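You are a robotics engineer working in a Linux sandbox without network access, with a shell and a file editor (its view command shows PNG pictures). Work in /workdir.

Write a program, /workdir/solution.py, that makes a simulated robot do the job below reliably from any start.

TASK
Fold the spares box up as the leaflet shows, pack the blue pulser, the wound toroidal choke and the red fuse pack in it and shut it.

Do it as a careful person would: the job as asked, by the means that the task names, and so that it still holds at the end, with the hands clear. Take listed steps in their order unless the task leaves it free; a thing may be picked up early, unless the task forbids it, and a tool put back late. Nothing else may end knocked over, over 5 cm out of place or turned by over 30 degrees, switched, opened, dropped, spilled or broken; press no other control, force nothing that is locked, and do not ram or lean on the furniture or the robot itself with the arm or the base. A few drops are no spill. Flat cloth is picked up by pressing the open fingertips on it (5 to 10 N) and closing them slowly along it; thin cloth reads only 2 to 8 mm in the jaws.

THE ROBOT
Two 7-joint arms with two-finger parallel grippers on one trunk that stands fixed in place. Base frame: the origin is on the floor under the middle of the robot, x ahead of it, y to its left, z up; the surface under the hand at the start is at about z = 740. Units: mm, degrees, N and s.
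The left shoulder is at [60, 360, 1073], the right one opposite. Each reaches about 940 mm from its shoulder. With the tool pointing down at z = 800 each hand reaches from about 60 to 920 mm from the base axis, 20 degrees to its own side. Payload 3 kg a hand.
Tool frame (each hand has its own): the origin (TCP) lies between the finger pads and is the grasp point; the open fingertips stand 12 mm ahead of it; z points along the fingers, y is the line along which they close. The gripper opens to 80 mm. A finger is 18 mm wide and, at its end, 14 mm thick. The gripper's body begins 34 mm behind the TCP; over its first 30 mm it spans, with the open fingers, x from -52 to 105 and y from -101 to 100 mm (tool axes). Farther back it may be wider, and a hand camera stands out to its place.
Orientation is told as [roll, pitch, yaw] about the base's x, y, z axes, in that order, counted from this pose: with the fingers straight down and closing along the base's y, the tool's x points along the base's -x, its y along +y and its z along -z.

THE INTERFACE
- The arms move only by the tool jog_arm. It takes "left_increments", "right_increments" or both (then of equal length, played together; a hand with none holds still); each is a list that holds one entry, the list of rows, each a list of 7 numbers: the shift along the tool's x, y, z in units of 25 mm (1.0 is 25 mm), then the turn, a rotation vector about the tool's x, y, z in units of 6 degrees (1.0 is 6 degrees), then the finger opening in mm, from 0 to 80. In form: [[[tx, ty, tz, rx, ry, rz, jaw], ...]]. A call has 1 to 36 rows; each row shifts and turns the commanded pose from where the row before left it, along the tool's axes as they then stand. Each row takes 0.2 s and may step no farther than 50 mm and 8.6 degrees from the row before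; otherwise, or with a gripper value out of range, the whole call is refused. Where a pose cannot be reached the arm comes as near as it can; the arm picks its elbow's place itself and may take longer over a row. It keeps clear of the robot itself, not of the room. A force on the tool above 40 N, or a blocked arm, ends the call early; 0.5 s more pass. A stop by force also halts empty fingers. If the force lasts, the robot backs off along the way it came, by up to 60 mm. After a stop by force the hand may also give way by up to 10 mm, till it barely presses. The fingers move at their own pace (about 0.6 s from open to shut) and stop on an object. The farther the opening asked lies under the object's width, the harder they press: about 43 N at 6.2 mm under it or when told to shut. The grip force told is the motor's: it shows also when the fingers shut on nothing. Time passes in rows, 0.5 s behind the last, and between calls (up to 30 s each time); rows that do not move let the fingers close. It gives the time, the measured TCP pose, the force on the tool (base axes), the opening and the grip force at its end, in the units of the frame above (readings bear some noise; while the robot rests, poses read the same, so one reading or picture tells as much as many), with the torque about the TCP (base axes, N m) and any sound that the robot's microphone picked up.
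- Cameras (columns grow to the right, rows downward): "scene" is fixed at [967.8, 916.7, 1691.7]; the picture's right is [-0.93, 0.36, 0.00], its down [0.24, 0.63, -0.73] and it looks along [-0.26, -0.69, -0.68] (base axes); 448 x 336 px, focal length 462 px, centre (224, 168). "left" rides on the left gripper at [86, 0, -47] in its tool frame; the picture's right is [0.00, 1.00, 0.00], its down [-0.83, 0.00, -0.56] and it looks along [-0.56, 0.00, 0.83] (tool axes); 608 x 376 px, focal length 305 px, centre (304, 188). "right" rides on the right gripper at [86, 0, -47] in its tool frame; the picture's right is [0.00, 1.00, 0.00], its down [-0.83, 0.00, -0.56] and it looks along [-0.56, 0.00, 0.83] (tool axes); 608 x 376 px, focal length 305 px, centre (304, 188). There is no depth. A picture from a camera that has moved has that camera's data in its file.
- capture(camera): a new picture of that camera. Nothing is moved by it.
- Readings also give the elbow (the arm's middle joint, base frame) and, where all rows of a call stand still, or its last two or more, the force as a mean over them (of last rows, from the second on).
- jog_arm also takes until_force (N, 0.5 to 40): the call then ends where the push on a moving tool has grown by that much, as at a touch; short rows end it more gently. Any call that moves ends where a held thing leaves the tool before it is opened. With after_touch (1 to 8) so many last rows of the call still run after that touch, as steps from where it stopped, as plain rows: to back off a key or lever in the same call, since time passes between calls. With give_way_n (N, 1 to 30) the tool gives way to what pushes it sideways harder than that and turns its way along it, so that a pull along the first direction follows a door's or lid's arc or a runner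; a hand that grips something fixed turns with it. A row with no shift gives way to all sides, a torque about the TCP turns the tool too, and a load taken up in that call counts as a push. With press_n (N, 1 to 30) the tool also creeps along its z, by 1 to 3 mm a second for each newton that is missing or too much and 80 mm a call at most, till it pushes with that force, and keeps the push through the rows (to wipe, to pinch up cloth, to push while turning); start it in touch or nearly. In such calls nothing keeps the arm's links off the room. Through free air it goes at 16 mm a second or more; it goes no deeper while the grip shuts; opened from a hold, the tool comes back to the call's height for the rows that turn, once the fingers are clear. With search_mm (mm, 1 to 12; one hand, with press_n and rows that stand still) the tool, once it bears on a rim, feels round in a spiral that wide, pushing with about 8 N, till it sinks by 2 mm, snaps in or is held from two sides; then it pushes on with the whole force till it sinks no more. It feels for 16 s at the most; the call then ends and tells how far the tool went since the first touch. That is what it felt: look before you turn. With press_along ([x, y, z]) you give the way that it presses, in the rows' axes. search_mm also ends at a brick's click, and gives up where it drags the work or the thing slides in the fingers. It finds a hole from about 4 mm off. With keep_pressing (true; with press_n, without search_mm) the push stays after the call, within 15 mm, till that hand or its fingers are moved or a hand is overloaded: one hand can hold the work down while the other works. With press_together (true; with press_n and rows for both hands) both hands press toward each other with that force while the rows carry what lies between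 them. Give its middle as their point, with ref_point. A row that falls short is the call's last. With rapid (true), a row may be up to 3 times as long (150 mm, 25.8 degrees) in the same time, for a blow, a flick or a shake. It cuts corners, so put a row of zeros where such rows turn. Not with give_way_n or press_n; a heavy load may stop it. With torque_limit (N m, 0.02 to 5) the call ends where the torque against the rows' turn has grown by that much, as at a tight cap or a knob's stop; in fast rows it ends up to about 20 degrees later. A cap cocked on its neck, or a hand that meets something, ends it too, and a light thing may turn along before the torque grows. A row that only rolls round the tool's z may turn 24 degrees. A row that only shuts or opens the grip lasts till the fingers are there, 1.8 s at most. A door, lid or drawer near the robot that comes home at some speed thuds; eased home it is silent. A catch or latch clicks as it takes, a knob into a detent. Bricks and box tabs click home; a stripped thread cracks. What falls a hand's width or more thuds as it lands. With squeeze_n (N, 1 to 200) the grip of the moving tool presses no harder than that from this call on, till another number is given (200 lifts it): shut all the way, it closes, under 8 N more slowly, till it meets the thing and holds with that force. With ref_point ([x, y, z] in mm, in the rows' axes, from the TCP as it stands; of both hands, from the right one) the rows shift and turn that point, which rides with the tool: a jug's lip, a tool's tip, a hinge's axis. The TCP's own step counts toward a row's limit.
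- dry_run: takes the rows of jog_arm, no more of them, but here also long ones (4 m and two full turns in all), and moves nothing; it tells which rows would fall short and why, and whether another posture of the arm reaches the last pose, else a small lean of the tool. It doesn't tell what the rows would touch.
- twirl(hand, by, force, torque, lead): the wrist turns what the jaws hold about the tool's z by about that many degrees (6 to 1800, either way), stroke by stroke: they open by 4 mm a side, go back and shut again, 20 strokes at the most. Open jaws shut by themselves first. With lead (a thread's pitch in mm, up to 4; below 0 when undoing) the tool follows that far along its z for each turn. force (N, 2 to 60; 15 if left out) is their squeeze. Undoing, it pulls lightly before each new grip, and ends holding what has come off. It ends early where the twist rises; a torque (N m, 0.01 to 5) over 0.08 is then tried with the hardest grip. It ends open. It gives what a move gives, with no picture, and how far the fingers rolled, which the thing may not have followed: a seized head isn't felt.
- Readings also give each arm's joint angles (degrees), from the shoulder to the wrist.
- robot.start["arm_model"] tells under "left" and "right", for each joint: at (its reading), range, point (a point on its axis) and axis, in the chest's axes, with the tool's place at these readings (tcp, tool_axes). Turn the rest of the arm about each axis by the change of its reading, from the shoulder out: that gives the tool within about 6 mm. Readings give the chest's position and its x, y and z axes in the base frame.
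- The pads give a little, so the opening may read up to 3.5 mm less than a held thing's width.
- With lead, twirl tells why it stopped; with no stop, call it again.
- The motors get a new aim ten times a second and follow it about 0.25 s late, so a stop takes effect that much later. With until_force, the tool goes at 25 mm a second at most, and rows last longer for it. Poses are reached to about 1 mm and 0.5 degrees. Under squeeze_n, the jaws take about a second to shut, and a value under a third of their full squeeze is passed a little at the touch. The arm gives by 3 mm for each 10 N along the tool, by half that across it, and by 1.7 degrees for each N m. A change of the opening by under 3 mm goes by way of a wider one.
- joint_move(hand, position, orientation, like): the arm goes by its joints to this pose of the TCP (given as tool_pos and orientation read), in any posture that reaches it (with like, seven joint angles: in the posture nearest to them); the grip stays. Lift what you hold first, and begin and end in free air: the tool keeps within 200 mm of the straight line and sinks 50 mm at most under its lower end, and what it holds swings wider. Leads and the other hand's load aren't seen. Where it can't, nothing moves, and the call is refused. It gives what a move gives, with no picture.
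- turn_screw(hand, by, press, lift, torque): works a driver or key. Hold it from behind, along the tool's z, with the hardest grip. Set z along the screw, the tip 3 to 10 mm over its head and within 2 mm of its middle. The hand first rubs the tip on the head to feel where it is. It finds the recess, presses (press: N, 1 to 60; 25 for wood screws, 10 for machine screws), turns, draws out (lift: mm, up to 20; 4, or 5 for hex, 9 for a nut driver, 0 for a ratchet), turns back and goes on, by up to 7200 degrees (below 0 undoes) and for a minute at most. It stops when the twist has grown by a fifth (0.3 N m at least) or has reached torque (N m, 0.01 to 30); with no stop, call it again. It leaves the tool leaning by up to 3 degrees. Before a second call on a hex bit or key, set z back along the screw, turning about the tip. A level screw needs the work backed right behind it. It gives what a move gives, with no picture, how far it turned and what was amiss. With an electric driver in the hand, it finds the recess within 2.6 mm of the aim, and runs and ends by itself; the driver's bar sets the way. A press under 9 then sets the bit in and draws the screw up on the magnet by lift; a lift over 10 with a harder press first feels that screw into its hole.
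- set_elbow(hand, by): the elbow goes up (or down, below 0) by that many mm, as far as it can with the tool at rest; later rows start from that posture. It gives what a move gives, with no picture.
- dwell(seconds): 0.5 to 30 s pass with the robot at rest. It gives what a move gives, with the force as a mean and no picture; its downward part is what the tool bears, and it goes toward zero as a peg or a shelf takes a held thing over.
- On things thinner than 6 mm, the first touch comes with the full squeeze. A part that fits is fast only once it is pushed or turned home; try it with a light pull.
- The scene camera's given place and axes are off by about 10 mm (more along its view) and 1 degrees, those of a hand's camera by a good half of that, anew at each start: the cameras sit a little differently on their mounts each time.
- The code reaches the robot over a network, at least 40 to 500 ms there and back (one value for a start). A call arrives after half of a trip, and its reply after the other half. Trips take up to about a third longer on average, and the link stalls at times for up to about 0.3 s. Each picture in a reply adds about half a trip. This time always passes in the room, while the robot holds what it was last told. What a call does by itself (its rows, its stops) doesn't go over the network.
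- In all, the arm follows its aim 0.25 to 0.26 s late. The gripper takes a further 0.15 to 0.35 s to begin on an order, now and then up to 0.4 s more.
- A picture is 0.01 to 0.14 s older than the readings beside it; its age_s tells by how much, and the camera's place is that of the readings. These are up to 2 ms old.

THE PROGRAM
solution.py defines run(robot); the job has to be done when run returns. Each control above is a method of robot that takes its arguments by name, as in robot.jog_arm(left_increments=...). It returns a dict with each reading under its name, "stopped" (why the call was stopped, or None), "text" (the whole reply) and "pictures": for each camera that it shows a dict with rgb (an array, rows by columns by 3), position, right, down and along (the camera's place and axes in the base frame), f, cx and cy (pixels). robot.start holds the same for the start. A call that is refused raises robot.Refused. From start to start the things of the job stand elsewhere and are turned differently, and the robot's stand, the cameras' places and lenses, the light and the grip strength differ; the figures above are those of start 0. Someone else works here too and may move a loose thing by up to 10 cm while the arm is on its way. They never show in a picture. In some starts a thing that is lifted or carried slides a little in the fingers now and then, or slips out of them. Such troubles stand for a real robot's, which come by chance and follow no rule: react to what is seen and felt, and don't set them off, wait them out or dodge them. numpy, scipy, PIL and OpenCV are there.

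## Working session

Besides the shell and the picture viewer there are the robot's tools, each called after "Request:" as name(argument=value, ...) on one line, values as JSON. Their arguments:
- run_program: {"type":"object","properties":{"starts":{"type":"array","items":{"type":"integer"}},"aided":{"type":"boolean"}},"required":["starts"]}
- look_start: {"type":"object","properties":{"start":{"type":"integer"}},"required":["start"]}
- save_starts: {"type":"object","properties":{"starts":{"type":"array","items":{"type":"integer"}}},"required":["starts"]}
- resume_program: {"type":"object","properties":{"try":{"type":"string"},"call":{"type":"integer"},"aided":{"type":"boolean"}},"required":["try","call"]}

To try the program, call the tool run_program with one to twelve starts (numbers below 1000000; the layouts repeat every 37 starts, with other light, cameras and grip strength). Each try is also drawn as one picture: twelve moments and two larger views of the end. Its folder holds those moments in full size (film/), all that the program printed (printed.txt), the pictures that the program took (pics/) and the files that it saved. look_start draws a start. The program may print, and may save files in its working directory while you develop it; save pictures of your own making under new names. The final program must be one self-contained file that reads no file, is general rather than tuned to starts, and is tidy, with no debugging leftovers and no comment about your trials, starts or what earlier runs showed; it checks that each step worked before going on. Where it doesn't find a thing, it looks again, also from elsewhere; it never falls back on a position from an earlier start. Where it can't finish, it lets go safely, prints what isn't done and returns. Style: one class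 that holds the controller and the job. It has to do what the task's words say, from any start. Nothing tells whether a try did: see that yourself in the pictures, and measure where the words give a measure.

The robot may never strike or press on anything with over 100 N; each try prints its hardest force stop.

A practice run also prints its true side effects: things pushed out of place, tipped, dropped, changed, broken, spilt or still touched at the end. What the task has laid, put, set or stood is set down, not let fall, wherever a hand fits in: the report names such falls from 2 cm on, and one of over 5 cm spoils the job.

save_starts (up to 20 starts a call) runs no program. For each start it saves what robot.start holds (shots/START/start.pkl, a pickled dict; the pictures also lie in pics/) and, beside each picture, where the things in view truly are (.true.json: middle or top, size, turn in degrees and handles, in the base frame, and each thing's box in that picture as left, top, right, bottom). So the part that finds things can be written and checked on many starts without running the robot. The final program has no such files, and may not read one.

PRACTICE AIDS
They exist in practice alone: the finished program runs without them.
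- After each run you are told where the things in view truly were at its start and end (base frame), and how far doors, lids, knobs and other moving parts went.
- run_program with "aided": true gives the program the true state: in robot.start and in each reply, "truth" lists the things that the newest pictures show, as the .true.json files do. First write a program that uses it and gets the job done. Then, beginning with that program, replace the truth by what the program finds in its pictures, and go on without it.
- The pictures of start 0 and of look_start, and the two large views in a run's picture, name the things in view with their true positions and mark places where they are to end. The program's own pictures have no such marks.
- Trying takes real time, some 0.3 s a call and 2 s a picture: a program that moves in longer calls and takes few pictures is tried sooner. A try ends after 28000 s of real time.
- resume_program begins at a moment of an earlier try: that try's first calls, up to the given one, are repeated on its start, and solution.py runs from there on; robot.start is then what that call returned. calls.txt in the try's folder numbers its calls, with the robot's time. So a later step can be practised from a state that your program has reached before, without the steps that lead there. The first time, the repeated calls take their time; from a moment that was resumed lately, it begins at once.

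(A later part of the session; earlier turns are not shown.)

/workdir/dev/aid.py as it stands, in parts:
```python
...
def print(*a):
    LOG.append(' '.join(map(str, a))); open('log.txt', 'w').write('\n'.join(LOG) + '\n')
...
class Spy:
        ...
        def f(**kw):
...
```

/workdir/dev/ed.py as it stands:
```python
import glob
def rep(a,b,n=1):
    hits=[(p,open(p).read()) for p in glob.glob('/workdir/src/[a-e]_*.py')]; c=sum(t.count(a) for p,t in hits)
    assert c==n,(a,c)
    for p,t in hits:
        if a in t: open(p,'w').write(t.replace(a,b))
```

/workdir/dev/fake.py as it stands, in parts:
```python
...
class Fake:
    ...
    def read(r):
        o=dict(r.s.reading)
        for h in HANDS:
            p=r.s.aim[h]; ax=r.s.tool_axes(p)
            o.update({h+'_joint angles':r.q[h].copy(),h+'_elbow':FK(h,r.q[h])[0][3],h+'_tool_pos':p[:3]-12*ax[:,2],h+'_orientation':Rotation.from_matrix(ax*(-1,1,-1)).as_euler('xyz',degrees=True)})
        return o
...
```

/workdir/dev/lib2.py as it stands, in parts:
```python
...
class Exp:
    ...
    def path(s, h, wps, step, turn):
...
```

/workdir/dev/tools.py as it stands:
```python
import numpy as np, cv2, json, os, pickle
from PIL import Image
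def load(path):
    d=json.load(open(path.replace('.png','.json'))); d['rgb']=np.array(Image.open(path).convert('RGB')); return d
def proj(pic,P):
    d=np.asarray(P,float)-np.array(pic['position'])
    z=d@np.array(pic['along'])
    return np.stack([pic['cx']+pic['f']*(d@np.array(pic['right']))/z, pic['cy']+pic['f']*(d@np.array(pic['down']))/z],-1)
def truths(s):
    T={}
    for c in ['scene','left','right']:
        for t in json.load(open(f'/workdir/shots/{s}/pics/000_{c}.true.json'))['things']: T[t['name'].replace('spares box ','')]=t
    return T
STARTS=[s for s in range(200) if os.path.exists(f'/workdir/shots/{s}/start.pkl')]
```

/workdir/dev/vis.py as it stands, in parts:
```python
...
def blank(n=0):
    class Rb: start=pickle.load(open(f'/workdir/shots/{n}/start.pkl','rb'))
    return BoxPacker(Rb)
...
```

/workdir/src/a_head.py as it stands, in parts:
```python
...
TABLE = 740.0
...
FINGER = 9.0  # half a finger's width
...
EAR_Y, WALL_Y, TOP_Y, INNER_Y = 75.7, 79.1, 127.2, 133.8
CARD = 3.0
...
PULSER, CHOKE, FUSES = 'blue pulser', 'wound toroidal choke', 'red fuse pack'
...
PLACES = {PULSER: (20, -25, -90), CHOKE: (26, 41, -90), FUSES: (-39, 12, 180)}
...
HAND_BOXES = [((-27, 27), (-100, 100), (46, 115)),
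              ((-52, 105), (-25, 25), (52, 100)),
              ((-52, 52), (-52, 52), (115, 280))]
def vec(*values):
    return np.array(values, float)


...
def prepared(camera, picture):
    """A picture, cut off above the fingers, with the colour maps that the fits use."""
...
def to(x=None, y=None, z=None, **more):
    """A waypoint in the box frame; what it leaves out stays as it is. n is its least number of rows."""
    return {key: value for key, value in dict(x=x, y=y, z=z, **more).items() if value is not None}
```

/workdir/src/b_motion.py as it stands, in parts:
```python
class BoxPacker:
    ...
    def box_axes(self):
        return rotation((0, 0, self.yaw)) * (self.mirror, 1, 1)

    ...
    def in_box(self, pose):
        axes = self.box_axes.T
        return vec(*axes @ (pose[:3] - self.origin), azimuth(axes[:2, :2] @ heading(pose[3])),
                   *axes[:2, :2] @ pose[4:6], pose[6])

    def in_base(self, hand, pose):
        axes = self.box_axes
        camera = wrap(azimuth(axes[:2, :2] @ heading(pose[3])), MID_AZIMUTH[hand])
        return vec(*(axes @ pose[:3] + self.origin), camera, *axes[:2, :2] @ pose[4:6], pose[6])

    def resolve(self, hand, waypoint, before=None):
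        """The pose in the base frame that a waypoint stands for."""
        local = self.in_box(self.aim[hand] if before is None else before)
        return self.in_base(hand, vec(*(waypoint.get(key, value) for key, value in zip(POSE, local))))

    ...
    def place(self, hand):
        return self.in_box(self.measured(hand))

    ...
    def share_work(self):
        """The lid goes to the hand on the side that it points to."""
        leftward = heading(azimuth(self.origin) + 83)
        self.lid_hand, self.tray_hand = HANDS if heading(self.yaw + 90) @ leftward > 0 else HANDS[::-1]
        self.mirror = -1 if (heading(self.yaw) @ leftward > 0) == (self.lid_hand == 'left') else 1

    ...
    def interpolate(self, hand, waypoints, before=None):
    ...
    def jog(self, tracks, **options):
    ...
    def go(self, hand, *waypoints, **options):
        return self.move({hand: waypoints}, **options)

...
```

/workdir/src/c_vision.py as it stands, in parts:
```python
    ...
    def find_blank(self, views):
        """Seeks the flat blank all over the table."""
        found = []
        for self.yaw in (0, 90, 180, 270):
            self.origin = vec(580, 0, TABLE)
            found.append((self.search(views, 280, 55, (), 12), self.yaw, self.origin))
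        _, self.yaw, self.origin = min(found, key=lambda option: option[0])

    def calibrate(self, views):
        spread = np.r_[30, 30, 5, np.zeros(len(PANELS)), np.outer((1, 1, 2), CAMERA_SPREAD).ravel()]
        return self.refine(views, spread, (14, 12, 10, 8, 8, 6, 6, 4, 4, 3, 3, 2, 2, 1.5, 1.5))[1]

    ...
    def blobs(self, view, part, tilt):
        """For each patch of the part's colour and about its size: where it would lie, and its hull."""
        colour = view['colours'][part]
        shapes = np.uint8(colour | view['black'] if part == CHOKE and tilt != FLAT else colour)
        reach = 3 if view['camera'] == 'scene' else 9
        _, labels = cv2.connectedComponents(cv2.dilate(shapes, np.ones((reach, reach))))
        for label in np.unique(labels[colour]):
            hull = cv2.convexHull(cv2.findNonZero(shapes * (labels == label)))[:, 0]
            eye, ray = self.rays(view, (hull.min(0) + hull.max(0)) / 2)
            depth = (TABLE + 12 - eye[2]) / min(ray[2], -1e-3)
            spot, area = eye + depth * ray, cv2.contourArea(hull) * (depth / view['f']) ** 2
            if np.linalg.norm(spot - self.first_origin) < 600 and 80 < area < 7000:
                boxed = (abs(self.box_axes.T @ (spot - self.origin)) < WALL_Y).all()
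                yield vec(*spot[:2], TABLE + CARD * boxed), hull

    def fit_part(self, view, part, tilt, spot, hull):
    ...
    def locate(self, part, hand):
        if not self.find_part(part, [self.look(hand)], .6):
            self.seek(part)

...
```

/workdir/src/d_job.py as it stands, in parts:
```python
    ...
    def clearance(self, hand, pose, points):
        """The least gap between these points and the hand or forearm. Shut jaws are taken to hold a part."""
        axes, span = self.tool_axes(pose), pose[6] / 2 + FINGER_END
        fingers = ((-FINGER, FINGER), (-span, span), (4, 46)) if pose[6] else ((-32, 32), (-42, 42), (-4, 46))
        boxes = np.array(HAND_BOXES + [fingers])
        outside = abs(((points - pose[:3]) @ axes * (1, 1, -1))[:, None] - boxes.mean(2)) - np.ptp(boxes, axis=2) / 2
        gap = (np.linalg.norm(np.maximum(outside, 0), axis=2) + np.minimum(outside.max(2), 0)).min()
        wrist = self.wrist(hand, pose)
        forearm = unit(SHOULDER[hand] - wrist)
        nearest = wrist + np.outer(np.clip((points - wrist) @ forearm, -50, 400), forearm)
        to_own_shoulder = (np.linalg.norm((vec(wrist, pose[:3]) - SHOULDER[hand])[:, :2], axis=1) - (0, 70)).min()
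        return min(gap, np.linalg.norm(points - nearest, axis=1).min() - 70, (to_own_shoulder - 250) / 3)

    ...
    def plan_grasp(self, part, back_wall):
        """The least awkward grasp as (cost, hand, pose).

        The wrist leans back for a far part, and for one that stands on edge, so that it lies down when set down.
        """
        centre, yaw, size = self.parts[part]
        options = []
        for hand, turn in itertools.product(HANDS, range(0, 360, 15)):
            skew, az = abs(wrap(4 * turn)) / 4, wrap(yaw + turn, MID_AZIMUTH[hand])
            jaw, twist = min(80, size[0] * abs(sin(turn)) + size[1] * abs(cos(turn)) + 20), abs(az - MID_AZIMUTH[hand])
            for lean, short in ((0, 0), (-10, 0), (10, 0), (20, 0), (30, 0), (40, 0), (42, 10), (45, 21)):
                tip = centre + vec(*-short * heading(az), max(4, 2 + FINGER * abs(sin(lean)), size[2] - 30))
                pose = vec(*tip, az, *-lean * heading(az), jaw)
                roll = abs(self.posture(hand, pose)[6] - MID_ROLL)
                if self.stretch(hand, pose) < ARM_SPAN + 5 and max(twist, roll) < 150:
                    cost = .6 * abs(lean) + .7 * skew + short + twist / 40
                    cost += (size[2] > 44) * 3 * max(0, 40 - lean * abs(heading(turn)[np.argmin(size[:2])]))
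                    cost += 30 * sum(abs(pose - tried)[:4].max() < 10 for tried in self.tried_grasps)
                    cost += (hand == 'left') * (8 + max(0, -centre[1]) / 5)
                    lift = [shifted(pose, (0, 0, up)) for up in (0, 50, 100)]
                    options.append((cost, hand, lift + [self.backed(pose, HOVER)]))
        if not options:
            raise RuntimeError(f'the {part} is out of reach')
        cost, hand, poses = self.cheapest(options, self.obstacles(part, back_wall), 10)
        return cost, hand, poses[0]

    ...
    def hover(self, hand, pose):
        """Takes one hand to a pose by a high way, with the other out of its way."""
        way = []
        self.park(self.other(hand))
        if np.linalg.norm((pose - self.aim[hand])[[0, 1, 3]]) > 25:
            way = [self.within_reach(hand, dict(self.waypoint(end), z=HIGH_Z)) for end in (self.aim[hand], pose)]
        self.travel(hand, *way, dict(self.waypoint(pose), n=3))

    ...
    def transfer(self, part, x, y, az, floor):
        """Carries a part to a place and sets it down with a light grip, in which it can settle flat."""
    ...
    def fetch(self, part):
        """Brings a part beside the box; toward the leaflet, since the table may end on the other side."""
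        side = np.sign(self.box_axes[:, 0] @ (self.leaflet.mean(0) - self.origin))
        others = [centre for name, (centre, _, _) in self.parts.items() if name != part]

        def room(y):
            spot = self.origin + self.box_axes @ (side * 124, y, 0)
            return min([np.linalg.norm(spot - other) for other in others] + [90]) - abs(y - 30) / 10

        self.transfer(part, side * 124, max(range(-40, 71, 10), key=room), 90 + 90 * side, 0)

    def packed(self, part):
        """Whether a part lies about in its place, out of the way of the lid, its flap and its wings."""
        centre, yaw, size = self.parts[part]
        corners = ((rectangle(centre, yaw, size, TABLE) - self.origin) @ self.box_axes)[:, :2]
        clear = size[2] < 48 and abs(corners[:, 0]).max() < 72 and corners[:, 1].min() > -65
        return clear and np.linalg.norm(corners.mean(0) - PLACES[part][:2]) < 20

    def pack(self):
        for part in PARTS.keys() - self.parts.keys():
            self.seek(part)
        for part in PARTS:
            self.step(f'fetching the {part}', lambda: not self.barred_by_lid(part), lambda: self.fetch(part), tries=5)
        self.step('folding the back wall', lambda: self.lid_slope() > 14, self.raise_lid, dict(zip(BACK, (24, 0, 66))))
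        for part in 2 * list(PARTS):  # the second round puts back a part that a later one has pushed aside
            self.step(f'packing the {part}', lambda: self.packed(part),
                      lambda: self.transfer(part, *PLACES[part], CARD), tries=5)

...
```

Request:
resume_program(try="116_start297", call=211, aided=true)

```text
start 297: the program ran to its end; ended at 689 s after 108 calls; force stops 0; side effects: none; picture: runs/122_start297/film.png
truly, at the start (base frame, mm): spares box middle [553.0, 31.0, 741.0], turned -91.0 degrees; blue pulser middle [772.0, -183.0, 750.0], turned 91.0 degrees; spares box inside top [555.0, 31.0, 743.0], turned -91.0 degrees; wound toroidal choke middle [447.0, -240.0, 750.0], turned -167.0 degrees; red fuse pack middle [642.0, -201.0, 750.0], turned 151.0 degrees; leaflet middle [588.0, -381.0, 873.0], turned 179.0 degrees; spares box left side middle [555.0, 136.0, 741.0], turned to -0.0 degrees (shut 90.0, open 0.0); spares box left back ear middle [658.0, 134.0, 741.0], turned to 0.0 degrees (shut 90.0, open 0.0); spares box back wall middle [656.0, 28.0, 741.0], turned to -0.0 degrees (shut 90.0, open 0.0); spares box left front ear middle [450.0, 138.0, 741.0], turned to -0.0 degrees (shut 90.0, open 0.0); spares box left lid wing middle [759.0, 122.0, 741.0], turned to 0.0 degrees (shut 90.0, open 0.0); spares box front wall middle [450.0, 33.0, 741.0], turned to -0.0 degrees (shut 90.0, open 0.0); spares box wall top middle [422.0, 33.0, 741.0], turned to -0.0 degrees (shut 90.0, open 0.0); spares box lid middle [754.0, 26.0, 741.0], turned to 0.0 degrees (shut 90.0, open 0.0); spares box inner wall middle [395.0, 34.0, 741.0], turned to 0.0 degrees (shut 90.0, open 0.0); spares box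 right side middle [551.0, -75.0, 741.0], turned to 0.0 degrees (shut 90.0, open 0.0)
truly, at the end (base frame, mm): spares box middle [446.0, 24.0, 741.0], turned -88.0 degrees; blue pulser middle [401.0, 6.0, 753.0], turned 2.0 degrees; spares box inside top [448.0, 24.0, 743.0], turned -88.0 degrees; wound toroidal choke middle [447.0, -240.0, 750.0], turned -167.0 degrees; red fuse pack middle [641.0, -201.0, 750.0], turned 151.0 degrees; spares box wall top middle [370.0, 21.0, 790.0], turned to 82.7 degrees (shut 90.0, open 0.0); spares box inner wall middle [374.0, 21.0, 767.0], turned to 96.3 degrees (shut 90.0, open 0.0); spares box front wall middle [367.0, 21.0, 766.0], turned to 89.4 degrees (shut 90.0, open 0.0); spares box right front ear middle [372.0, -32.0, 766.0], turned to 89.6 degrees (shut 90.0, open 0.0); spares box right side middle [449.0, -58.0, 766.0], turned to 89.5 degrees (shut 90.0, open 0.0); spares box left side middle [443.0, 106.0, 766.0], turned to 88.8 degrees (shut 90.0, open 0.0); spares box right back ear middle [526.0, -28.0, 766.0], turned to 85.3 degrees (shut 90.0, open 0.0); spares box left back ear middle [521.0, 82.0, 766.0], turned to 86.1 degrees (shut 90.0, open 0.0); spares box back wall middle [546.0, 28.0, 753.0], turned to 28.0 degrees (shut 90.0, open 0.0); spares box right lid wing middle [630.0, -43.0, 816.0], turned to 98.7 degrees (shut 90.0, open 0.0); spares box lid middle [633.0, 31.0, 798.0], turned to -0.4 degrees (shut 90.0, open 0.0)
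truly, parts that move: spares box left side turns from 90 (shut) to 0 (open) degrees: -0 at the start, -0 to 153.1 on the way, 88.8 at the end; spares box left back ear turns from 90 (shut) to 0 (open) degrees: 0 at the start, -52.4 to 95.4 on the way, 86.1 at the end; spares box back wall turns from 90 (shut) to 0 (open) degrees: -0 at the start, -0.8 to 29.1 on the way, 28 at the end; spares box left front ear turns from 90 (shut) to 0 (open) degrees: -0 at the start, -52.5 to 90.3 on the way, 89.6 at the end; spares box left lid wing turns from 90 (shut) to 0 (open) degrees: 0 at the start, 0 to 172 on the way, 98.8 at the end; spares box front wall turns from 90 (shut) to 0 (open) degrees: -0 at the start, -0.1 to 90.6 on the way, 89.4 at the end; spares box wall top turns from 90 (shut) to 0 (open) degrees: -0 at the start, -0 to 88.6 on the way, 82.7 at the end; spares box lid turns from 90 (shut) to 0 (open) degrees: 0 at the start, -0.4 to 8.4 on the way, -0.4 at the end
```

```bash
cd /workdir && dev/G 122 0 60 | grep -v travel;  dev/V 122 0.5 4 $(ls runs/122*/pics | grep right.png | cut -c1-3 | sed 's/^0*\(.\)/\1/' | tail -4)
```

```text
#5 part // pulser True [3.3 -6.2 1.] [21. 55. 46.] least0.6
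#8 part // pulser True [4.9 -5.2 0.2] [21. 55. 46.] least0.6
#10 pick t552 B[190.8 229.7 48.2] F[1 0 0] w74 | 
#11 pick t555 B[206. 218.6 18.4] F[0 0 0] w74 | 
#12 pick t557 B[205.7 218.8 18.7] F[1 -1 3] w55 | 
#20 transfer t569 B[17. -23. 12.6] F[1 0 9] w55 | 
#21 transfer t572 B[17.1 -24.4 77.9] F[1 0 0] w65 | 
#22 part pulser True [-2.2 -5.9 0.3] least0.6
#23 rise t575 B[18.1 -23. 201.6] F[0 0 0] w65 |
#26 fit // q0.71 err[-1.7 -6.1 0.1] 
#26 part // pulser True [-2.2 -6.6 -1.2] least0.86
#28 part pulser True [-2.9 -5.3 -1.3] least0.6
#30 pick t582 B[14.8 -46.7 40.9] F[0 0 0] w75 | 
#31 pick t584 B[13.7 -46.9 19.3] F[0 1 0] w75 | // stopped in row 4 (right hand): the force on the tool changed by as much as was asked; the commanded pose now lies on th
p: the fingers came down on something
#32 let_go t586 A[-411.6 10.6 299.7] F[0 0 0] w70 | box=[-5 2]-0t0
#33 let_go t588 B[13.7 -47. 19.4] F[0 -1 1] w75 | 
#34 rise t590 B[16.5 -48. 198.9] F[0 0 0] w75 | 
#37 fit // q0.69 err[-1.7 -4.9 0.2] 
#37 part choke True [0.9 -4.8 7.] least0.86
#49 part pulser True [1.9 5.6 -2.1] least0.6
```

View /workdir/pics/a.png

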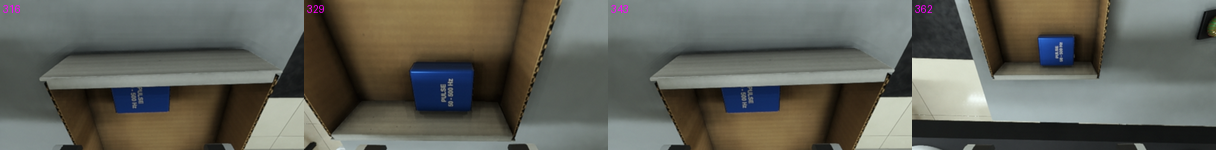

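```bash
cd /workdir && cat > /tmp/pp.py <<'P'
import sys; sys.path.insert(0,'/workdir/dev')
exec(open('/workdir/dev/vis.py').read())
d=glob.glob('/workdir/runs/'+sys.argv[1]+'*')[0]; s=blank(); last=None
for r in map(pickle.loads,pickle.load(open(d+'/records.pkl','rb'))):
    s.__dict__.update(r['state']); t=r['T'][PULSER]
    if int(sys.argv[2])<=r['n']<=int(sys.argv[3]) and r['n']!=last:
        last=r['n']; print(r['n'],s.in_box(r['meas']['right']),s.box_axes.T@(vec(*t['centre'])-s.origin),t.get('tilt'),t['size'])
P
python3 /tmp/pp.py 122 11 31 | sed 's/  */ /g'; dev/G 122 50 110 130 | grep -vE 'travel|rise|let_go'
```

```text
11 [206. 218.6 18.4 -30.8 -25.5 15.4 74.5] [200.6 214.1 23. ] 90 [46.0, 55.0, 21.0]
12 [205.7 218.8 18.7 -30.8 -25.5 15.5 54.9] [203.8 220. 23. ] 90 [46.0, 55.0, 21.0]
13 [204.9 218. 101.4 -30.8 -25.4 15.6 54.9] [202.8 219.1 106. ] 90 [46.0, 55.0, 21.0]
14 [158.7 156.5 100.2 -51. -19.1 11.8 54.9] [157.6 157.6 105. ] 81 [46.0, 55.0, 21.0]
15 [112.5 98.4 101.3 -71.1 -12.9 7.7 54.9] [111.5 99.2 106. ] 72 [46.0, 55.0, 21.0]
16 [ 43.4 7. 101.6 -71.2 -3.2 2. 54.9] [ 43.3 6.5 106. ] 63 [46.0, 55.0, 21.0]
17 [ 18.1 -24.7 101.1 -83.7 0.3 -0.1 54.9] [ 18.2 -24.6 106. ] 60 [46.0, 55.0, 21.0]
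18 [ 17.9 -24.2 55.6 -90.1 0.3 -0. 54.7] [ 18.2 -24.6 60. ] 60 [46.0, 55.0, 21.0]
19 [ 17.9 -25.7 33.2 -90.1 0.2 -0. 54.7] [ 18.1 -25.6 38. ] 60 [46.0, 55.0, 21.0]
20 [ 17. -23. 12.6 -90.1 0.2 -0.1 54.9] [ 17.2 -23.6 28. ] 62 [46.0, 55.0, 21.0]
21 [ 17.1 -24.4 77.9 -90.1 0. 0.2 64.9] [ 17.4 -46.6 13. ] 0 [46.0, 55.0, 21.0]
22 [ 17.1 -24.4 77.9 -90.1 0. 0.2 64.9] [ 17.4 -46.6 13. ] 0 [46.0, 55.0, 21.0]
23 [ 18.1 -23. 201.6 -90.1 0. 0.2 64.9] [ 17.4 -46.6 13. ] 0 [46.0, 55.0, 21.0]
26 [ 12. -21.1 201.6 -90.2 0. 0.2 64.9] [ 11.2 -44.8 13. ] 0 [46.0, 55.0, 21.0]
27 [ 16.5 -45.7 83.5 -91.4 0.2 -0. 75.1] [ 11.2 -44.8 13. ] 0 [46.0, 55.0, 21.0]
28 [ 16.5 -45.7 83.5 -91.4 0.2 -0. 75.1] [ 11.2 -44.8 13. ] 0 [46.0, 55.0, 21.0]
29 [ 14.5 -46.4 84.8 -91.3 0.2 -0. 75.1] [ 11.2 -44.8 13. ] 0 [46.0, 55.0, 21.0]
30 [ 14.8 -46.7 40.9 -91.7 0.1 0.1 75.1] [ 11.2 -44.8 13. ] 0 [46.0, 55.0, 21.0]
31 [ 13.7 -46.9 19.3 -91.8 -0.1 0.1 75.1] [ 11.2 -44.8 13. ] 0 [46.0, 55.0, 21.0]
#62 part pulser True [-3.2 -5.8 0.4] least0.6
#75 part pulser True [1.6 5.4 -2.3] least0.6
#88 part pulser True [-3.1 -5.6 0.3] least0.6
#101 pick t680 B[18.8 -47.5 38.6] F[0 1 0] w75 | 
#102 pick t682 B[17.7 -48.7 24.2] F[-1 0 -1] w75 | box=[-4 1]-0t0 // stopped in row 3 (right hand): the force on the tool changed 
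p: the fingers came down on something
#108 fit q0.70 err[1. 2. -0.5] 
#108 part pulser True [-1.7 4. -1.7] least0.86
(s); s.free_z = 200.; s.step('p', lambda: s.packed(PULSER), lambda: s.transfer(PULSER, *PLACES[PULSER], CARD))
 ~~~~~~^^^^^^^^^^^^^^^^^^^^^^^^^^^^^^^^^^^^^^^^^^^^^^^^^^^^^^^^^^^^^^^^^^^^^^^^^^^^^^^^^^
 File "solution.py", line 811, in step
 raise RuntimeError(f'{what} did not work')
RuntimeError: p did not work
```

```bash
cd /workdir && grep -c 'came down' runs/1[01]*/log.txt runs/11*/printed.txt | grep -v ':0'; head -3 runs/122*/calls.txt; sed -n 28,32p runs/122*/calls.txt; dev/mk "[s.go('right', to(z=z, n=3), to(n=2)) for z in (30, 25, 21, 18, 15, 12, 9, 7)]; print(s.reading['text']); s.look('scene'); s.look('right')" Logged 122 30
```

```text
runs/108_start154/log.txt:1
runs/108_start161/log.txt:1
runs/115_start274/log.txt:1
runs/115_start295/log.txt:1
runs/113_start231/printed.txt:3
1 5.7 s jog_arm
2 13.8 s jog_arm
3 14.8 s jog_arm
28 78.8 s jog_arm
29 80.4 s jog_arm
30 80.7 s capture
31 81.2 s capture
32 86.5 s jog_arm
```

Request:
resume_program(try="122_start297", call=241, aided=true)

```text
start 297: the program ran to its end; ended at 598 s after 10 calls; force stops 0; side effects: kitbox right side is still touched; picture: runs/123_start297/film.png
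truly, at the start (base frame, mm): spares box middle [553.0, 31.0, 741.0], turned -91.0 degrees; blue pulser middle [772.0, -183.0, 750.0], turned 91.0 degrees; spares box inside top [555.0, 31.0, 743.0], turned -91.0 degrees; wound toroidal choke middle [447.0, -240.0, 750.0], turned -167.0 degrees; red fuse pack middle [642.0, -201.0, 750.0], turned 151.0 degrees; leaflet middle [588.0, -381.0, 873.0], turned 179.0 degrees; spares box left side middle [555.0, 136.0, 741.0], turned to -0.0 degrees (shut 90.0, open 0.0); spares box left back ear middle [658.0, 134.0, 741.0], turned to 0.0 degrees (shut 90.0, open 0.0); spares box back wall middle [656.0, 28.0, 741.0], turned to -0.0 degrees (shut 90.0, open 0.0); spares box left front ear middle [450.0, 138.0, 741.0], turned to -0.0 degrees (shut 90.0, open 0.0); spares box left lid wing middle [759.0, 122.0, 741.0], turned to 0.0 degrees (shut 90.0, open 0.0); spares box front wall middle [450.0, 33.0, 741.0], turned to -0.0 degrees (shut 90.0, open 0.0); spares box wall top middle [422.0, 33.0, 741.0], turned to -0.0 degrees (shut 90.0, open 0.0); spares box lid middle [754.0, 26.0, 741.0], turned to 0.0 degrees (shut 90.0, open 0.0); spares box inner wall middle [395.0, 34.0, 741.0], turned to 0.0 degrees (shut 90.0, open 0.0); spares box right side middle [551.0, -75.0, 741.0], turned to 0.0 degrees (shut 90.0, open 0.0)
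truly, at the end (base frame, mm): spares box middle [447.0, 25.0, 741.0], turned -88.0 degrees; blue pulser middle [401.0, 7.0, 753.0], turned 2.0 degrees; spares box inside top [448.0, 25.0, 743.0], turned -88.0 degrees; wound toroidal choke middle [447.0, -240.0, 750.0], turned -167.0 degrees; red fuse pack middle [641.0, -201.0, 750.0], turned 151.0 degrees; spares box inner wall middle [375.0, 23.0, 767.0], turned to 96.4 degrees (shut 90.0, open 0.0); spares box front wall middle [367.0, 22.0, 766.0], turned to 89.4 degrees (shut 90.0, open 0.0); spares box wall top middle [371.0, 22.0, 790.0], turned to 82.7 degrees (shut 90.0, open 0.0); spares box right side middle [450.0, -56.0, 766.0], turned to 90.5 degrees (shut 90.0, open 0.0); spares box left side middle [444.0, 107.0, 766.0], turned to 88.8 degrees (shut 90.0, open 0.0); spares box right back ear middle [526.0, -26.0, 765.0], turned to 85.4 degrees (shut 90.0, open 0.0); spares box left back ear middle [522.0, 83.0, 766.0], turned to 86.1 degrees (shut 90.0, open 0.0); spares box back wall middle [547.0, 29.0, 753.0], turned to 28.9 degrees (shut 90.0, open 0.0); spares box lid middle [633.0, 32.0, 800.0], turned to -0.1 degrees (shut 90.0, open 0.0); spares box right lid wing middle [629.0, -43.0, 818.0], turned to 98.7 degrees (shut 90.0, open 0.0); spares box left lid wing middle [624.0, 106.0, 818.0], turned to 98.8 degrees (shut 90.0, open 0.0)
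truly, parts that move: spares box left side turns from 90 (shut) to 0 (open) degrees: -0 at the start, -0 to 88.8 on the way, 88.8 at the end; spares box left back ear turns from 90 (shut) to 0 (open) degrees: 0 at the start, 0 to 86.1 on the way, 86.1 at the end; spares box back wall turns from 90 (shut) to 0 (open) degrees: -0 at the start, -0 to 29.1 on the way, 28.9 at the end; spares box left front ear turns from 90 (shut) to 0 (open) degrees: -0 at the start, -0 to -0 on the way, -0 at the end; spares box left lid wing turns from 90 (shut) to 0 (open) degrees: 0 at the start, 0 to 98.8 on the way, 98.8 at the end; spares box front wall turns from 90 (shut) to 0 (open) degrees: -0 at the start, -0 to 89.4 on the way, 89.4 at the end; spares box wall top turns from 90 (shut) to 0 (open) degrees: -0 at the start, -0 to 82.7 on the way, 82.7 at the end; spares box lid turns from 90 (shut) to 0 (open) degrees: 0 at the start, -0.1 to 0 on the way, -0.1 at the end
```

```bash
cd /workdir && dev/G 123 0 60 | grep -vE '^left|^chest'; grep -B1 'came down' runs/115*/log.txt | sed 's/  */ /g' | cut -c1-200
```

```text
#31 run t584 B[13.6 -47.3 32.1] F[1 0 0] w75 | box=[-6 2]-0t0 LS=89 RS=90 LB=86 RB=85 FW=89 WT=83 IW=96 BW=29 LW=99 RW=99 FL=66
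#32 run t586 B[14.8 -46.8 27.] F[0 1 0] w75 | 
#33 run t588 B[15. -46.8 23.3] F[-1 1 0] w75 | 
#34 run t590 B[14.4 -47.1 20.6] F[0 0 0] w75 | box=[-5 2]-0t0
#35 run t591 B[14.6 -46.4 18.8] F[0 -2 6] w75 | 
#36 run t593 B[14.5 -46.3 18.1] F[0 -1 13] w75 |
#37 run t595 B[14.6 -45.9 17.7] F[2 -2 16] w75 | 
#38 run t597 B[14.8 -45.9 17.3] F[1 -4 20] w75 | 
time_s: 596.9
right_tool_pos: [399.9, 3.8, 769.3]
right_orientation: [-1.7, -0.6, 0.0]
right_force: [-3.6, -1.5, 20.3]
right_mean force: [-3.05, -1.85, 20.9]
right_torque: [-1.24, -0.21, -0.2]
right_width: 75.4
right_finger_force: 1.1
right_joint angles: [59.5, 27.5, -10.5, 134.9, 10.0, 19.2, 40.6]
right_elbow: [185.5, -180.8, 1315.9]
right joints allow a turn about the tool's z of: [120.0, -300.0]
runs/115_start274/log.txt-#222 pick t504 A[-244.2 61.8 19.2] F[-1 0 1] w72 | // stopped in row 3 (right hand): the force on the tool changed by as much as was asked; the commanded pose now lies on the
runs/115_start274/log.txt:packing the red fuse pack: the fingers came down on something
--
runs/115_start295/log.txt-#189 pick t433 A[239.8 262.8 23.9] F[ 0 0 -1] w79 | // stopped in row 3 (left hand): the force on the tool changed by as much as was asked; the commanded pose now lies on the
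runs/115_start295/log.txt:fetching the blue pulser: the fingers came down on something
```

```bash
cd /workdir && dev/mk "h='right'; s.go(h, to(z=45, n=2), to(x=12, y=-45, jaw=0, n=5), to(z=30, n=2)); s.jog({h: s.interpolate(h, [to(z=18, n=8)])}, until_force=2); s.go(h, to(z=s.place(h)[2]-1.5, n=2), to(n=2)); s.look(h); s.go(h, to(y=-35, n=5)); s.look(h); s.go(h, to(y=-25, n=5)); s.look(h); s.go(h, to(x=-10, n=5)); s.look(h); s.go(h, to(z=75, n=3)); s.look(h); s.dump()" Logged 122 30
```

```text
(no output)
```

Request:
resume_program(try="122_start297", call=241, aided=true)

```text
start 297: the program ran to its end; ended at 598 s after 12 calls; force stops 0; side effects: none; picture: runs/124_start297/film.png
truly, at the start (base frame, mm): spares box middle [553.0, 31.0, 741.0], turned -91.0 degrees; blue pulser middle [772.0, -183.0, 750.0], turned 91.0 degrees; spares box inside top [555.0, 31.0, 743.0], turned -91.0 degrees; wound toroidal choke middle [447.0, -240.0, 750.0], turned -167.0 degrees; red fuse pack middle [642.0, -201.0, 750.0], turned 151.0 degrees; leaflet middle [588.0, -381.0, 873.0], turned 179.0 degrees; spares box left side middle [555.0, 136.0, 741.0], turned to -0.0 degrees (shut 90.0, open 0.0); spares box left back ear middle [658.0, 134.0, 741.0], turned to 0.0 degrees (shut 90.0, open 0.0); spares box back wall middle [656.0, 28.0, 741.0], turned to -0.0 degrees (shut 90.0, open 0.0); spares box left front ear middle [450.0, 138.0, 741.0], turned to -0.0 degrees (shut 90.0, open 0.0); spares box left lid wing middle [759.0, 122.0, 741.0], turned to 0.0 degrees (shut 90.0, open 0.0); spares box front wall middle [450.0, 33.0, 741.0], turned to -0.0 degrees (shut 90.0, open 0.0); spares box wall top middle [422.0, 33.0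, 741.0], turned to -0.0 degrees (shut 90.0, open 0.0); spares box lid middle [754.0, 26.0, 741.0], turned to 0.0 degrees (shut 90.0, open 0.0); spares box inner wall middle [395.0, 34.0, 741.0], turned to 0.0 degrees (shut 90.0, open 0.0); spares box right side middle [551.0, -75.0, 741.0], turned to 0.0 degrees (shut 90.0, open 0.0)
truly, at the end (base frame, mm): spares box middle [447.0, 26.0, 741.0], turned -88.0 degrees; blue pulser middle [420.0, 28.0, 753.0], turned 2.0 degrees; spares box inside top [448.0, 26.0, 743.0], turned -88.0 degrees; wound toroidal choke middle [447.0, -240.0, 750.0], turned -167.0 degrees; red fuse pack middle [641.0, -201.0, 750.0], turned 151.0 degrees; spares box wall top middle [371.0, 23.0, 790.0], turned to 82.7 degrees (shut 90.0, open 0.0); spares box inner wall middle [375.0, 23.0, 767.0], turned to 96.4 degrees (shut 90.0, open 0.0); spares box front wall middle [367.0, 23.0, 766.0], turned to 89.4 degrees (shut 90.0, open 0.0); spares box left side middle [444.0, 108.0, 766.0], turned to 88.8 degrees (shut 90.0, open 0.0); spares box right side middle [449.0, -56.0, 766.0], turned to 90.4 degrees (shut 90.0, open 0.0); spares box left back ear middle [522.0, 83.0, 766.0], turned to 86.1 degrees (shut 90.0, open 0.0); spares box right back ear middle [526.0, -26.0, 765.0], turned to 85.4 degrees (shut 90.0, open 0.0); spares box back wall middle [547.0, 29.0, 753.0], turned to 29.0 degrees (shut 90.0, open 0.0); spares box lid middle [633.0, 32.0, 801.0], turned to -0.1 degrees (shut 90.0, open 0.0); spares box left lid wing middle [624.0, 106.0, 818.0], turned to 98.8 degrees (shut 90.0, open 0.0); spares box right lid wing middle [629.0, -43.0, 818.0], turned to 98.7 degrees (shut 90.0, open 0.0)
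truly, parts that move: spares box left side turns from 90 (shut) to 0 (open) degrees: -0 at the start, -0 to 88.8 on the way, 88.8 at the end; spares box left back ear turns from 90 (shut) to 0 (open) degrees: 0 at the start, 0 to 86.1 on the way, 86.1 at the end; spares box back wall turns from 90 (shut) to 0 (open) degrees: -0 at the start, -0 to 29 on the way, 29 at the end; spares box left front ear turns from 90 (shut) to 0 (open) degrees: -0 at the start, -0 to -0 on the way, -0 at the end; spares box left lid wing turns from 90 (shut) to 0 (open) degrees: 0 at the start, 0 to 98.8 on the way, 98.8 at the end; spares box front wall turns from 90 (shut) to 0 (open) degrees: -0 at the start, -0 to 89.4 on the way, 89.4 at the end; spares box wall top turns from 90 (shut) to 0 (open) degrees: -0 at the start, -0 to 82.7 on the way, 82.7 at the end; spares box lid turns from 90 (shut) to 0 (open) degrees: 0 at the start, -0.1 to 0 on the way, -0.1 at the end
```

```bash
cd /workdir && dev/G 124 0 60 110; python3 /tmp/pp.py 124 33 45 | sed 's/  */ /g'
```

```text
#31 run t585 B[11.6 -44.7 32.1] F[0 1 1] w0 | box=[-6 2]-0t0 LS=89 RS=90 LB=86 RB=85 FW=89 WT=83 IW=96 BW=29 L
#32 run t587 B[10.3 -44.6 24.1] F[-1 0 0] w0 | // stopped in row 8 (right hand): the force on the tool changed
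#33 run t589 B[9.9 -44.4 24.1] F[2 0 7] w0 | 
#35 run t591 B[9.6 -35.4 24.1] F[0 -1 5] w0 | 
#37 run t594 B[9.6 -26.7 24.4] F[0 -3 8] w0 | 
#39 run t596 B[-9.9 -24.2 24.1] F[1 0 4] w0 | 
#41 run t598 B[-10. -25. 74.4] F[0 -1 0] w0 | 
33 [ 9.9 -44.4 24.1 -91.8 0.1 -0. 0.2] [ 10.2 -44.8 13. ] 0 [46.0, 55.0, 21.0]
35 [ 9.6 -35.4 24.1 -91.7 0.1 -0. 0.2] [ 10.6 -35.8 13. ] 0 [46.0, 55.0, 21.0]
37 [ 9.6 -26.7 24.4 -91.7 0.1 -0. 0.2] [ 10.9 -26.8 13. ] 0 [46.0, 55.0, 21.0]
39 [ -9.9 -24.2 24.1 -91.8 0.1 -0. 0.2] [ -9. -24. 13.] 0 [46.0, 55.0, 21.0]
41 [-10. -25. 74.4 -91.8 0.2 -0. 0.2] [ -9. -25. 13.] 0 [46.0, 55.0, 21.0]
42 [-10. -25. 74.4 -91.8 0.2 -0. 0.2] [ -9. -25. 13.] 0 [46.0, 55.0, 21.0]
```

```bash
cd /workdir && python3 - <<'P'
exec(open('/workdir/dev/ed.py').read())
rep("cost += (size[2] > 44) * 3","cost += self.stands(part) * 3")
rep('''        boxes = np.array(HAND_BOXES + [fingers])
''','''        knuckles = (-FINGER, FINGER), (-span - 14, span + 14), (30, 46)
        boxes = np.array(HAND_BOXES + [fingers, knuckles])
''')
rep('''        others = [centre for name, (centre, _, _) in self.parts.items() if name != part]
''','''        x = side * (150 if self.stands(part) else 124)
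        others = [centre for name, (centre, _, _) in self.parts.items() if name != part]
''')
rep("(side * 124, y, 0)","(x, y, 0)")
rep('''part, side * 124, max(range(-40, 71, 10), key=room), 90 + 90 * side, 0)
''','''part, x, max(range(-40, 71, 10), key=room), 90 + 90 * side, 0)

    def nudge(self, part):
        """Slides a part that lies in the box to its place, with the fingertips on its top."""
        hand = self.tray_hand
        self.hover(hand, self.in_base(hand, vec(0, 0, 110, -90, 0, 0, 0)))
        self.locate(part, hand)
        centre = self.parts[part][0]
        if self.over_floor(centre) and not self.stands(part):
            self.go(hand, to(*((centre - self.origin) @ self.box_axes)[:2], 70, n=3), to(z=55, n=2))
            self.jog({hand: self.interpolate(hand, [to(z=15, n=26)])}, until_force=2.5)
            self.go(hand, to(z=self.place(hand)[2] - 1.5, n=3), to(*PLACES[part][:2], n=14), to(z=75, n=4))
            self.locate(part, hand)

    def put_in(self, part):
        if self.stands(part):
            self.fetch(part)
        elif self.over_floor(self.parts[part][0]):
            self.nudge(part)
        else:
            self.transfer(part, *PLACES[part], CARD)

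    def stands(self, part):
        """Whether a part stands on edge, too tall for the box."""
        return self.parts[part][2][2] > 44
''')
rep("clear = size[2] < 48 and","clear = not self.stands(part) and")
rep('''lambda: self.packed(part),
                      lambda: self.transfer(part, *PLACES[part], CARD), tries=5)''','''lambda: self.packed(part), lambda: self.put_in(part), tries=6)''')
rep('''                boxed = (abs(self.box_axes.T @ (spot - self.origin)) < WALL_Y).all()
                yield vec(*spot[:2], TABLE + CARD * boxed), hull
''','''                yield vec(*spot[:2], TABLE + CARD * self.over_floor(spot)), hull
''')
rep('''    def resolve(self''','''    def over_floor(self, point):
        return (abs(self.box_axes.T @ (point - self.origin)) < WALL_Y).all()

    def resolve(self''')
P
cat > /tmp/cal.py <<'P'
import sys; sys.path.insert(0,'/workdir/dev')
exec(open('/workdir/dev/vis.py').read())
d=glob.glob('/workdir/runs/'+sys.argv[1]+'*')[0]
fs=sorted(glob.glob(d+'/pics/*.png'))[:7]; v=[prepared(f.split('_')[-1][:-4],load(f)) for f in fs]
s=blank(); s.find_blank(v[:3]); s.calibrate(v[:3]); s.share_work(); s.calibrate(v)
print('s.camera_fix = {'+', '.join(f'{k!r}: vec(*{np.round(x,2).tolist()})' for k,x in s.camera_fix.items())+'}')
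P
dev/mk "$(python3 /tmp/cal.py 116_start297); $(cat /tmp/init.txt); PLACES0 = dict(PLACES); s.step('p', lambda: s.packed(PULSER), lambda: s.put_in(PULSER)); s.transfer(CHOKE, -20, 45, -90, CARD); s.step('c', lambda: s.packed(CHOKE), lambda: s.put_in(CHOKE)); s.transfer(FUSES, -61, 5, 180, CARD); s.pack(); s.shut()" Logged
```

```text
(no output)
```

Request:
resume_program(try="116_start297", call=211, aided=true)

```text
start 297: the program ran to its end; ended at 766 s after 125 calls; force stops 0; side effects: none; picture: runs/125_start297/film.png
truly, at the start (base frame, mm): spares box middle [553.0, 31.0, 741.0], turned -91.0 degrees; blue pulser middle [772.0, -183.0, 750.0], turned 91.0 degrees; spares box inside top [555.0, 31.0, 743.0], turned -91.0 degrees; wound toroidal choke middle [447.0, -240.0, 750.0], turned -167.0 degrees; red fuse pack middle [642.0, -201.0, 750.0], turned 151.0 degrees; leaflet middle [588.0, -381.0, 873.0], turned 179.0 degrees; spares box left side middle [555.0, 136.0, 741.0], turned to -0.0 degrees (shut 90.0, open 0.0); spares box left back ear middle [658.0, 134.0, 741.0], turned to 0.0 degrees (shut 90.0, open 0.0); spares box back wall middle [656.0, 28.0, 741.0], turned to -0.0 degrees (shut 90.0, open 0.0); spares box left front ear middle [450.0, 138.0, 741.0], turned to -0.0 degrees (shut 90.0, open 0.0); spares box left lid wing middle [759.0, 122.0, 741.0], turned to 0.0 degrees (shut 90.0, open 0.0); spares box front wall middle [450.0, 33.0, 741.0], turned to -0.0 degrees (shut 90.0, open 0.0); spares box wall top middle [422.0, 33.0, 741.0], turned to -0.0 degrees (shut 90.0, open 0.0); spares box lid middle [754.0, 26.0, 741.0], turned to 0.0 degrees (shut 90.0, open 0.0); spares box inner wall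 middle [395.0, 34.0, 741.0], turned to 0.0 degrees (shut 90.0, open 0.0); spares box right side middle [551.0, -75.0, 741.0], turned to 0.0 degrees (shut 90.0, open 0.0)
truly, at the end (base frame, mm): spares box wall top middle [365.0, 21.0, 790.0], turned to 82.7 degrees (shut 90.0, open 0.0); spares box lid middle [448.0, 26.0, 789.0], turned to 92.8 degrees (shut 90.0, open 0.0); spares box lid flap middle [373.0, 22.0, 769.0], turned to 86.9 degrees (shut 90.0, open 0.0); spares box inner wall middle [368.0, 21.0, 767.0], turned to 96.4 degrees (shut 90.0, open 0.0); spares box front wall middle [361.0, 21.0, 766.0], turned to 89.4 degrees (shut 90.0, open 0.0); spares box back wall middle [521.0, 31.0, 766.0], turned to 87.4 degrees (shut 90.0, open 0.0); spares box right lid wing middle [449.0, -48.0, 771.0], turned to 98.7 degrees (shut 90.0, open 0.0); spares box right side middle [445.0, -55.0, 766.0], turned to 90.3 degrees (shut 90.0, open 0.0); spares box left lid wing middle [440.0, 100.0, 771.0], turned to 98.8 degrees (shut 90.0, open 0.0); spares box left side middle [435.0, 107.0, 766.0], turned to 89.3 degrees (shut 90.0, open 0.0); small toroid middle [938.0, 48.0, 757.0], turned 177.0 degrees; leaflet middle [588.0, -381.0, 873.0], turned 179.0 degrees
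truly, parts that move: spares box left side turns from 90 (shut) to 0 (open) degrees: -0 at the start, -0 to 89.3 on the way, 89.3 at the end; spares box left back ear turns from 90 (shut) to 0 (open) degrees: 0 at the start, 0 to 90 on the way, 89.4 at the end; spares box back wall turns from 90 (shut) to 0 (open) degrees: -0 at the start, -0 to 90.5 on the way, 87.4 at the end; spares box left front ear turns from 90 (shut) to 0 (open) degrees: -0 at the start, -0 to -0 on the way, -0 at the end; spares box left lid wing turns from 90 (shut) to 0 (open) degrees: 0 at the start, 0 to 98.8 on the way, 98.8 at the end; spares box front wall turns from 90 (shut) to 0 (open) degrees: -0 at the start, -0 to 89.5 on the way, 89.4 at the end; spares box wall top turns from 90 (shut) to 0 (open) degrees: -0 at the start, -0 to 82.7 on the way, 82.7 at the end; spares box lid turns from 90 (shut) to 0 (open) degrees: 0 at the start, -0.3 to 92.8 on the way, 92.8 at the end
```

```bash
cd /workdir && dev/G 125 0 300 110 | grep -vE 'travel|rise|shut_lid|joint_move|pick|least0.86'
```

```text
#5 part // pulser True [0.3 -1.7 -0.1] [21. 55. 46.] least0.6
#8 part // pulser True [1.7 -0.4 0.6] [21. 55. 46.] least0.6
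p: a hand was stopped
#16 let_go t564 A[-405.4 8. 299.7] F[-1 1 0] w70 | 
#17 let_go t566 B[109.7 96. 101.4] F[1 -1 0] w70 | 
#21 fit q0.84 err[0.7 -2.7 0.1] 
#26 part pulser True [0.8 0.2 -0.6] least0.6
#39 transfer t600 B[20.6 -24.1 6.9] F[0 0 0] w46 | 
#40 transfer t603 B[20.1 -24.2 75.] F[0 1 0] w56 | 
#41 part pulser True [0.4 -2. -1.7] least0.6
#45 fit q0.76 err[0.5 -2.4 0.1] 
#54 part choke True [2.2 0.2 -3.] least0.6
#64 transfer t642 B[-20.2 46.3 7.8] F[0 1 3] w42 | box=[-2 -1]-0t0
#65 transfer t646 B[-19.8 46.8 74.1] F[0 -1 0] w51 | 
#66 part choke True [1.7 -0.7 6.] least0.6
#71 part choke True [2.1 -0.2 4.] least0.6
#72 nudge t655 B[-19.7 49.2 53.4] F[-1 1 0] w0 | 
#73 nudge t660 B[-20.2 48.8 23.1] F[1 0 1] w0 | box=[-2 0]-0t0 // stopped in row 23 (right hand): the force on
#74 nudge t666 B[28. 41.4 73.9] F[-1 0 0] w0 | box=[-1 0]-0t0
#75 part choke True [1.7 -1.2 2.] least0.6
#79 fit q0.83 err[0.7 -1.8 0.2] 
#82 part pack True [1.3 -1.4 -0.] least0.6
#92 transfer t694 B[-61.5 6.2 9.7] F[2 0 8] w52 | box=[-3 -1]-0t0
#93 transfer t697 B[-61.2 5.4 74.4] F[0 0 0] w62 | 
#94 part pack True [1.2 0.8 -1.3] least0.6
#99 part pack True [1.7 -0.4 0.2] least0.6
#100 nudge t709 B[-61. 9.2 54.7] F[0 0 1] w0 | 
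#101 nudge t715 B[-61. 8.9 23.2] F[1 0 1] w0 | // stopped in row 23 (right hand): the force on the tool change
#102 nudge t720 B[-38.2 11.2 74.9] F[0 1 0] w0 | box=[-2 -1]-0t0
#103 part pack True [0.7 -1. -0.2] least0.6
#107 fit q0.81 err[0.8 -1.7 0.2] 
#108 station t731 A[-25. 278.9 199.6] F[0 0 0] w40 B[26.1 -109.1 199.7] F[0 0 0] w0 |
#125 fit q0.78 err[1.1 -0.7 -0.3] 
```

```bash
cd /workdir && awk 'length>120' src/*.py; rm -rf /tmp/src_126; cp -r src /tmp/src_126; dev/mk 's.run()' Logged
```

```text
(no output)
```

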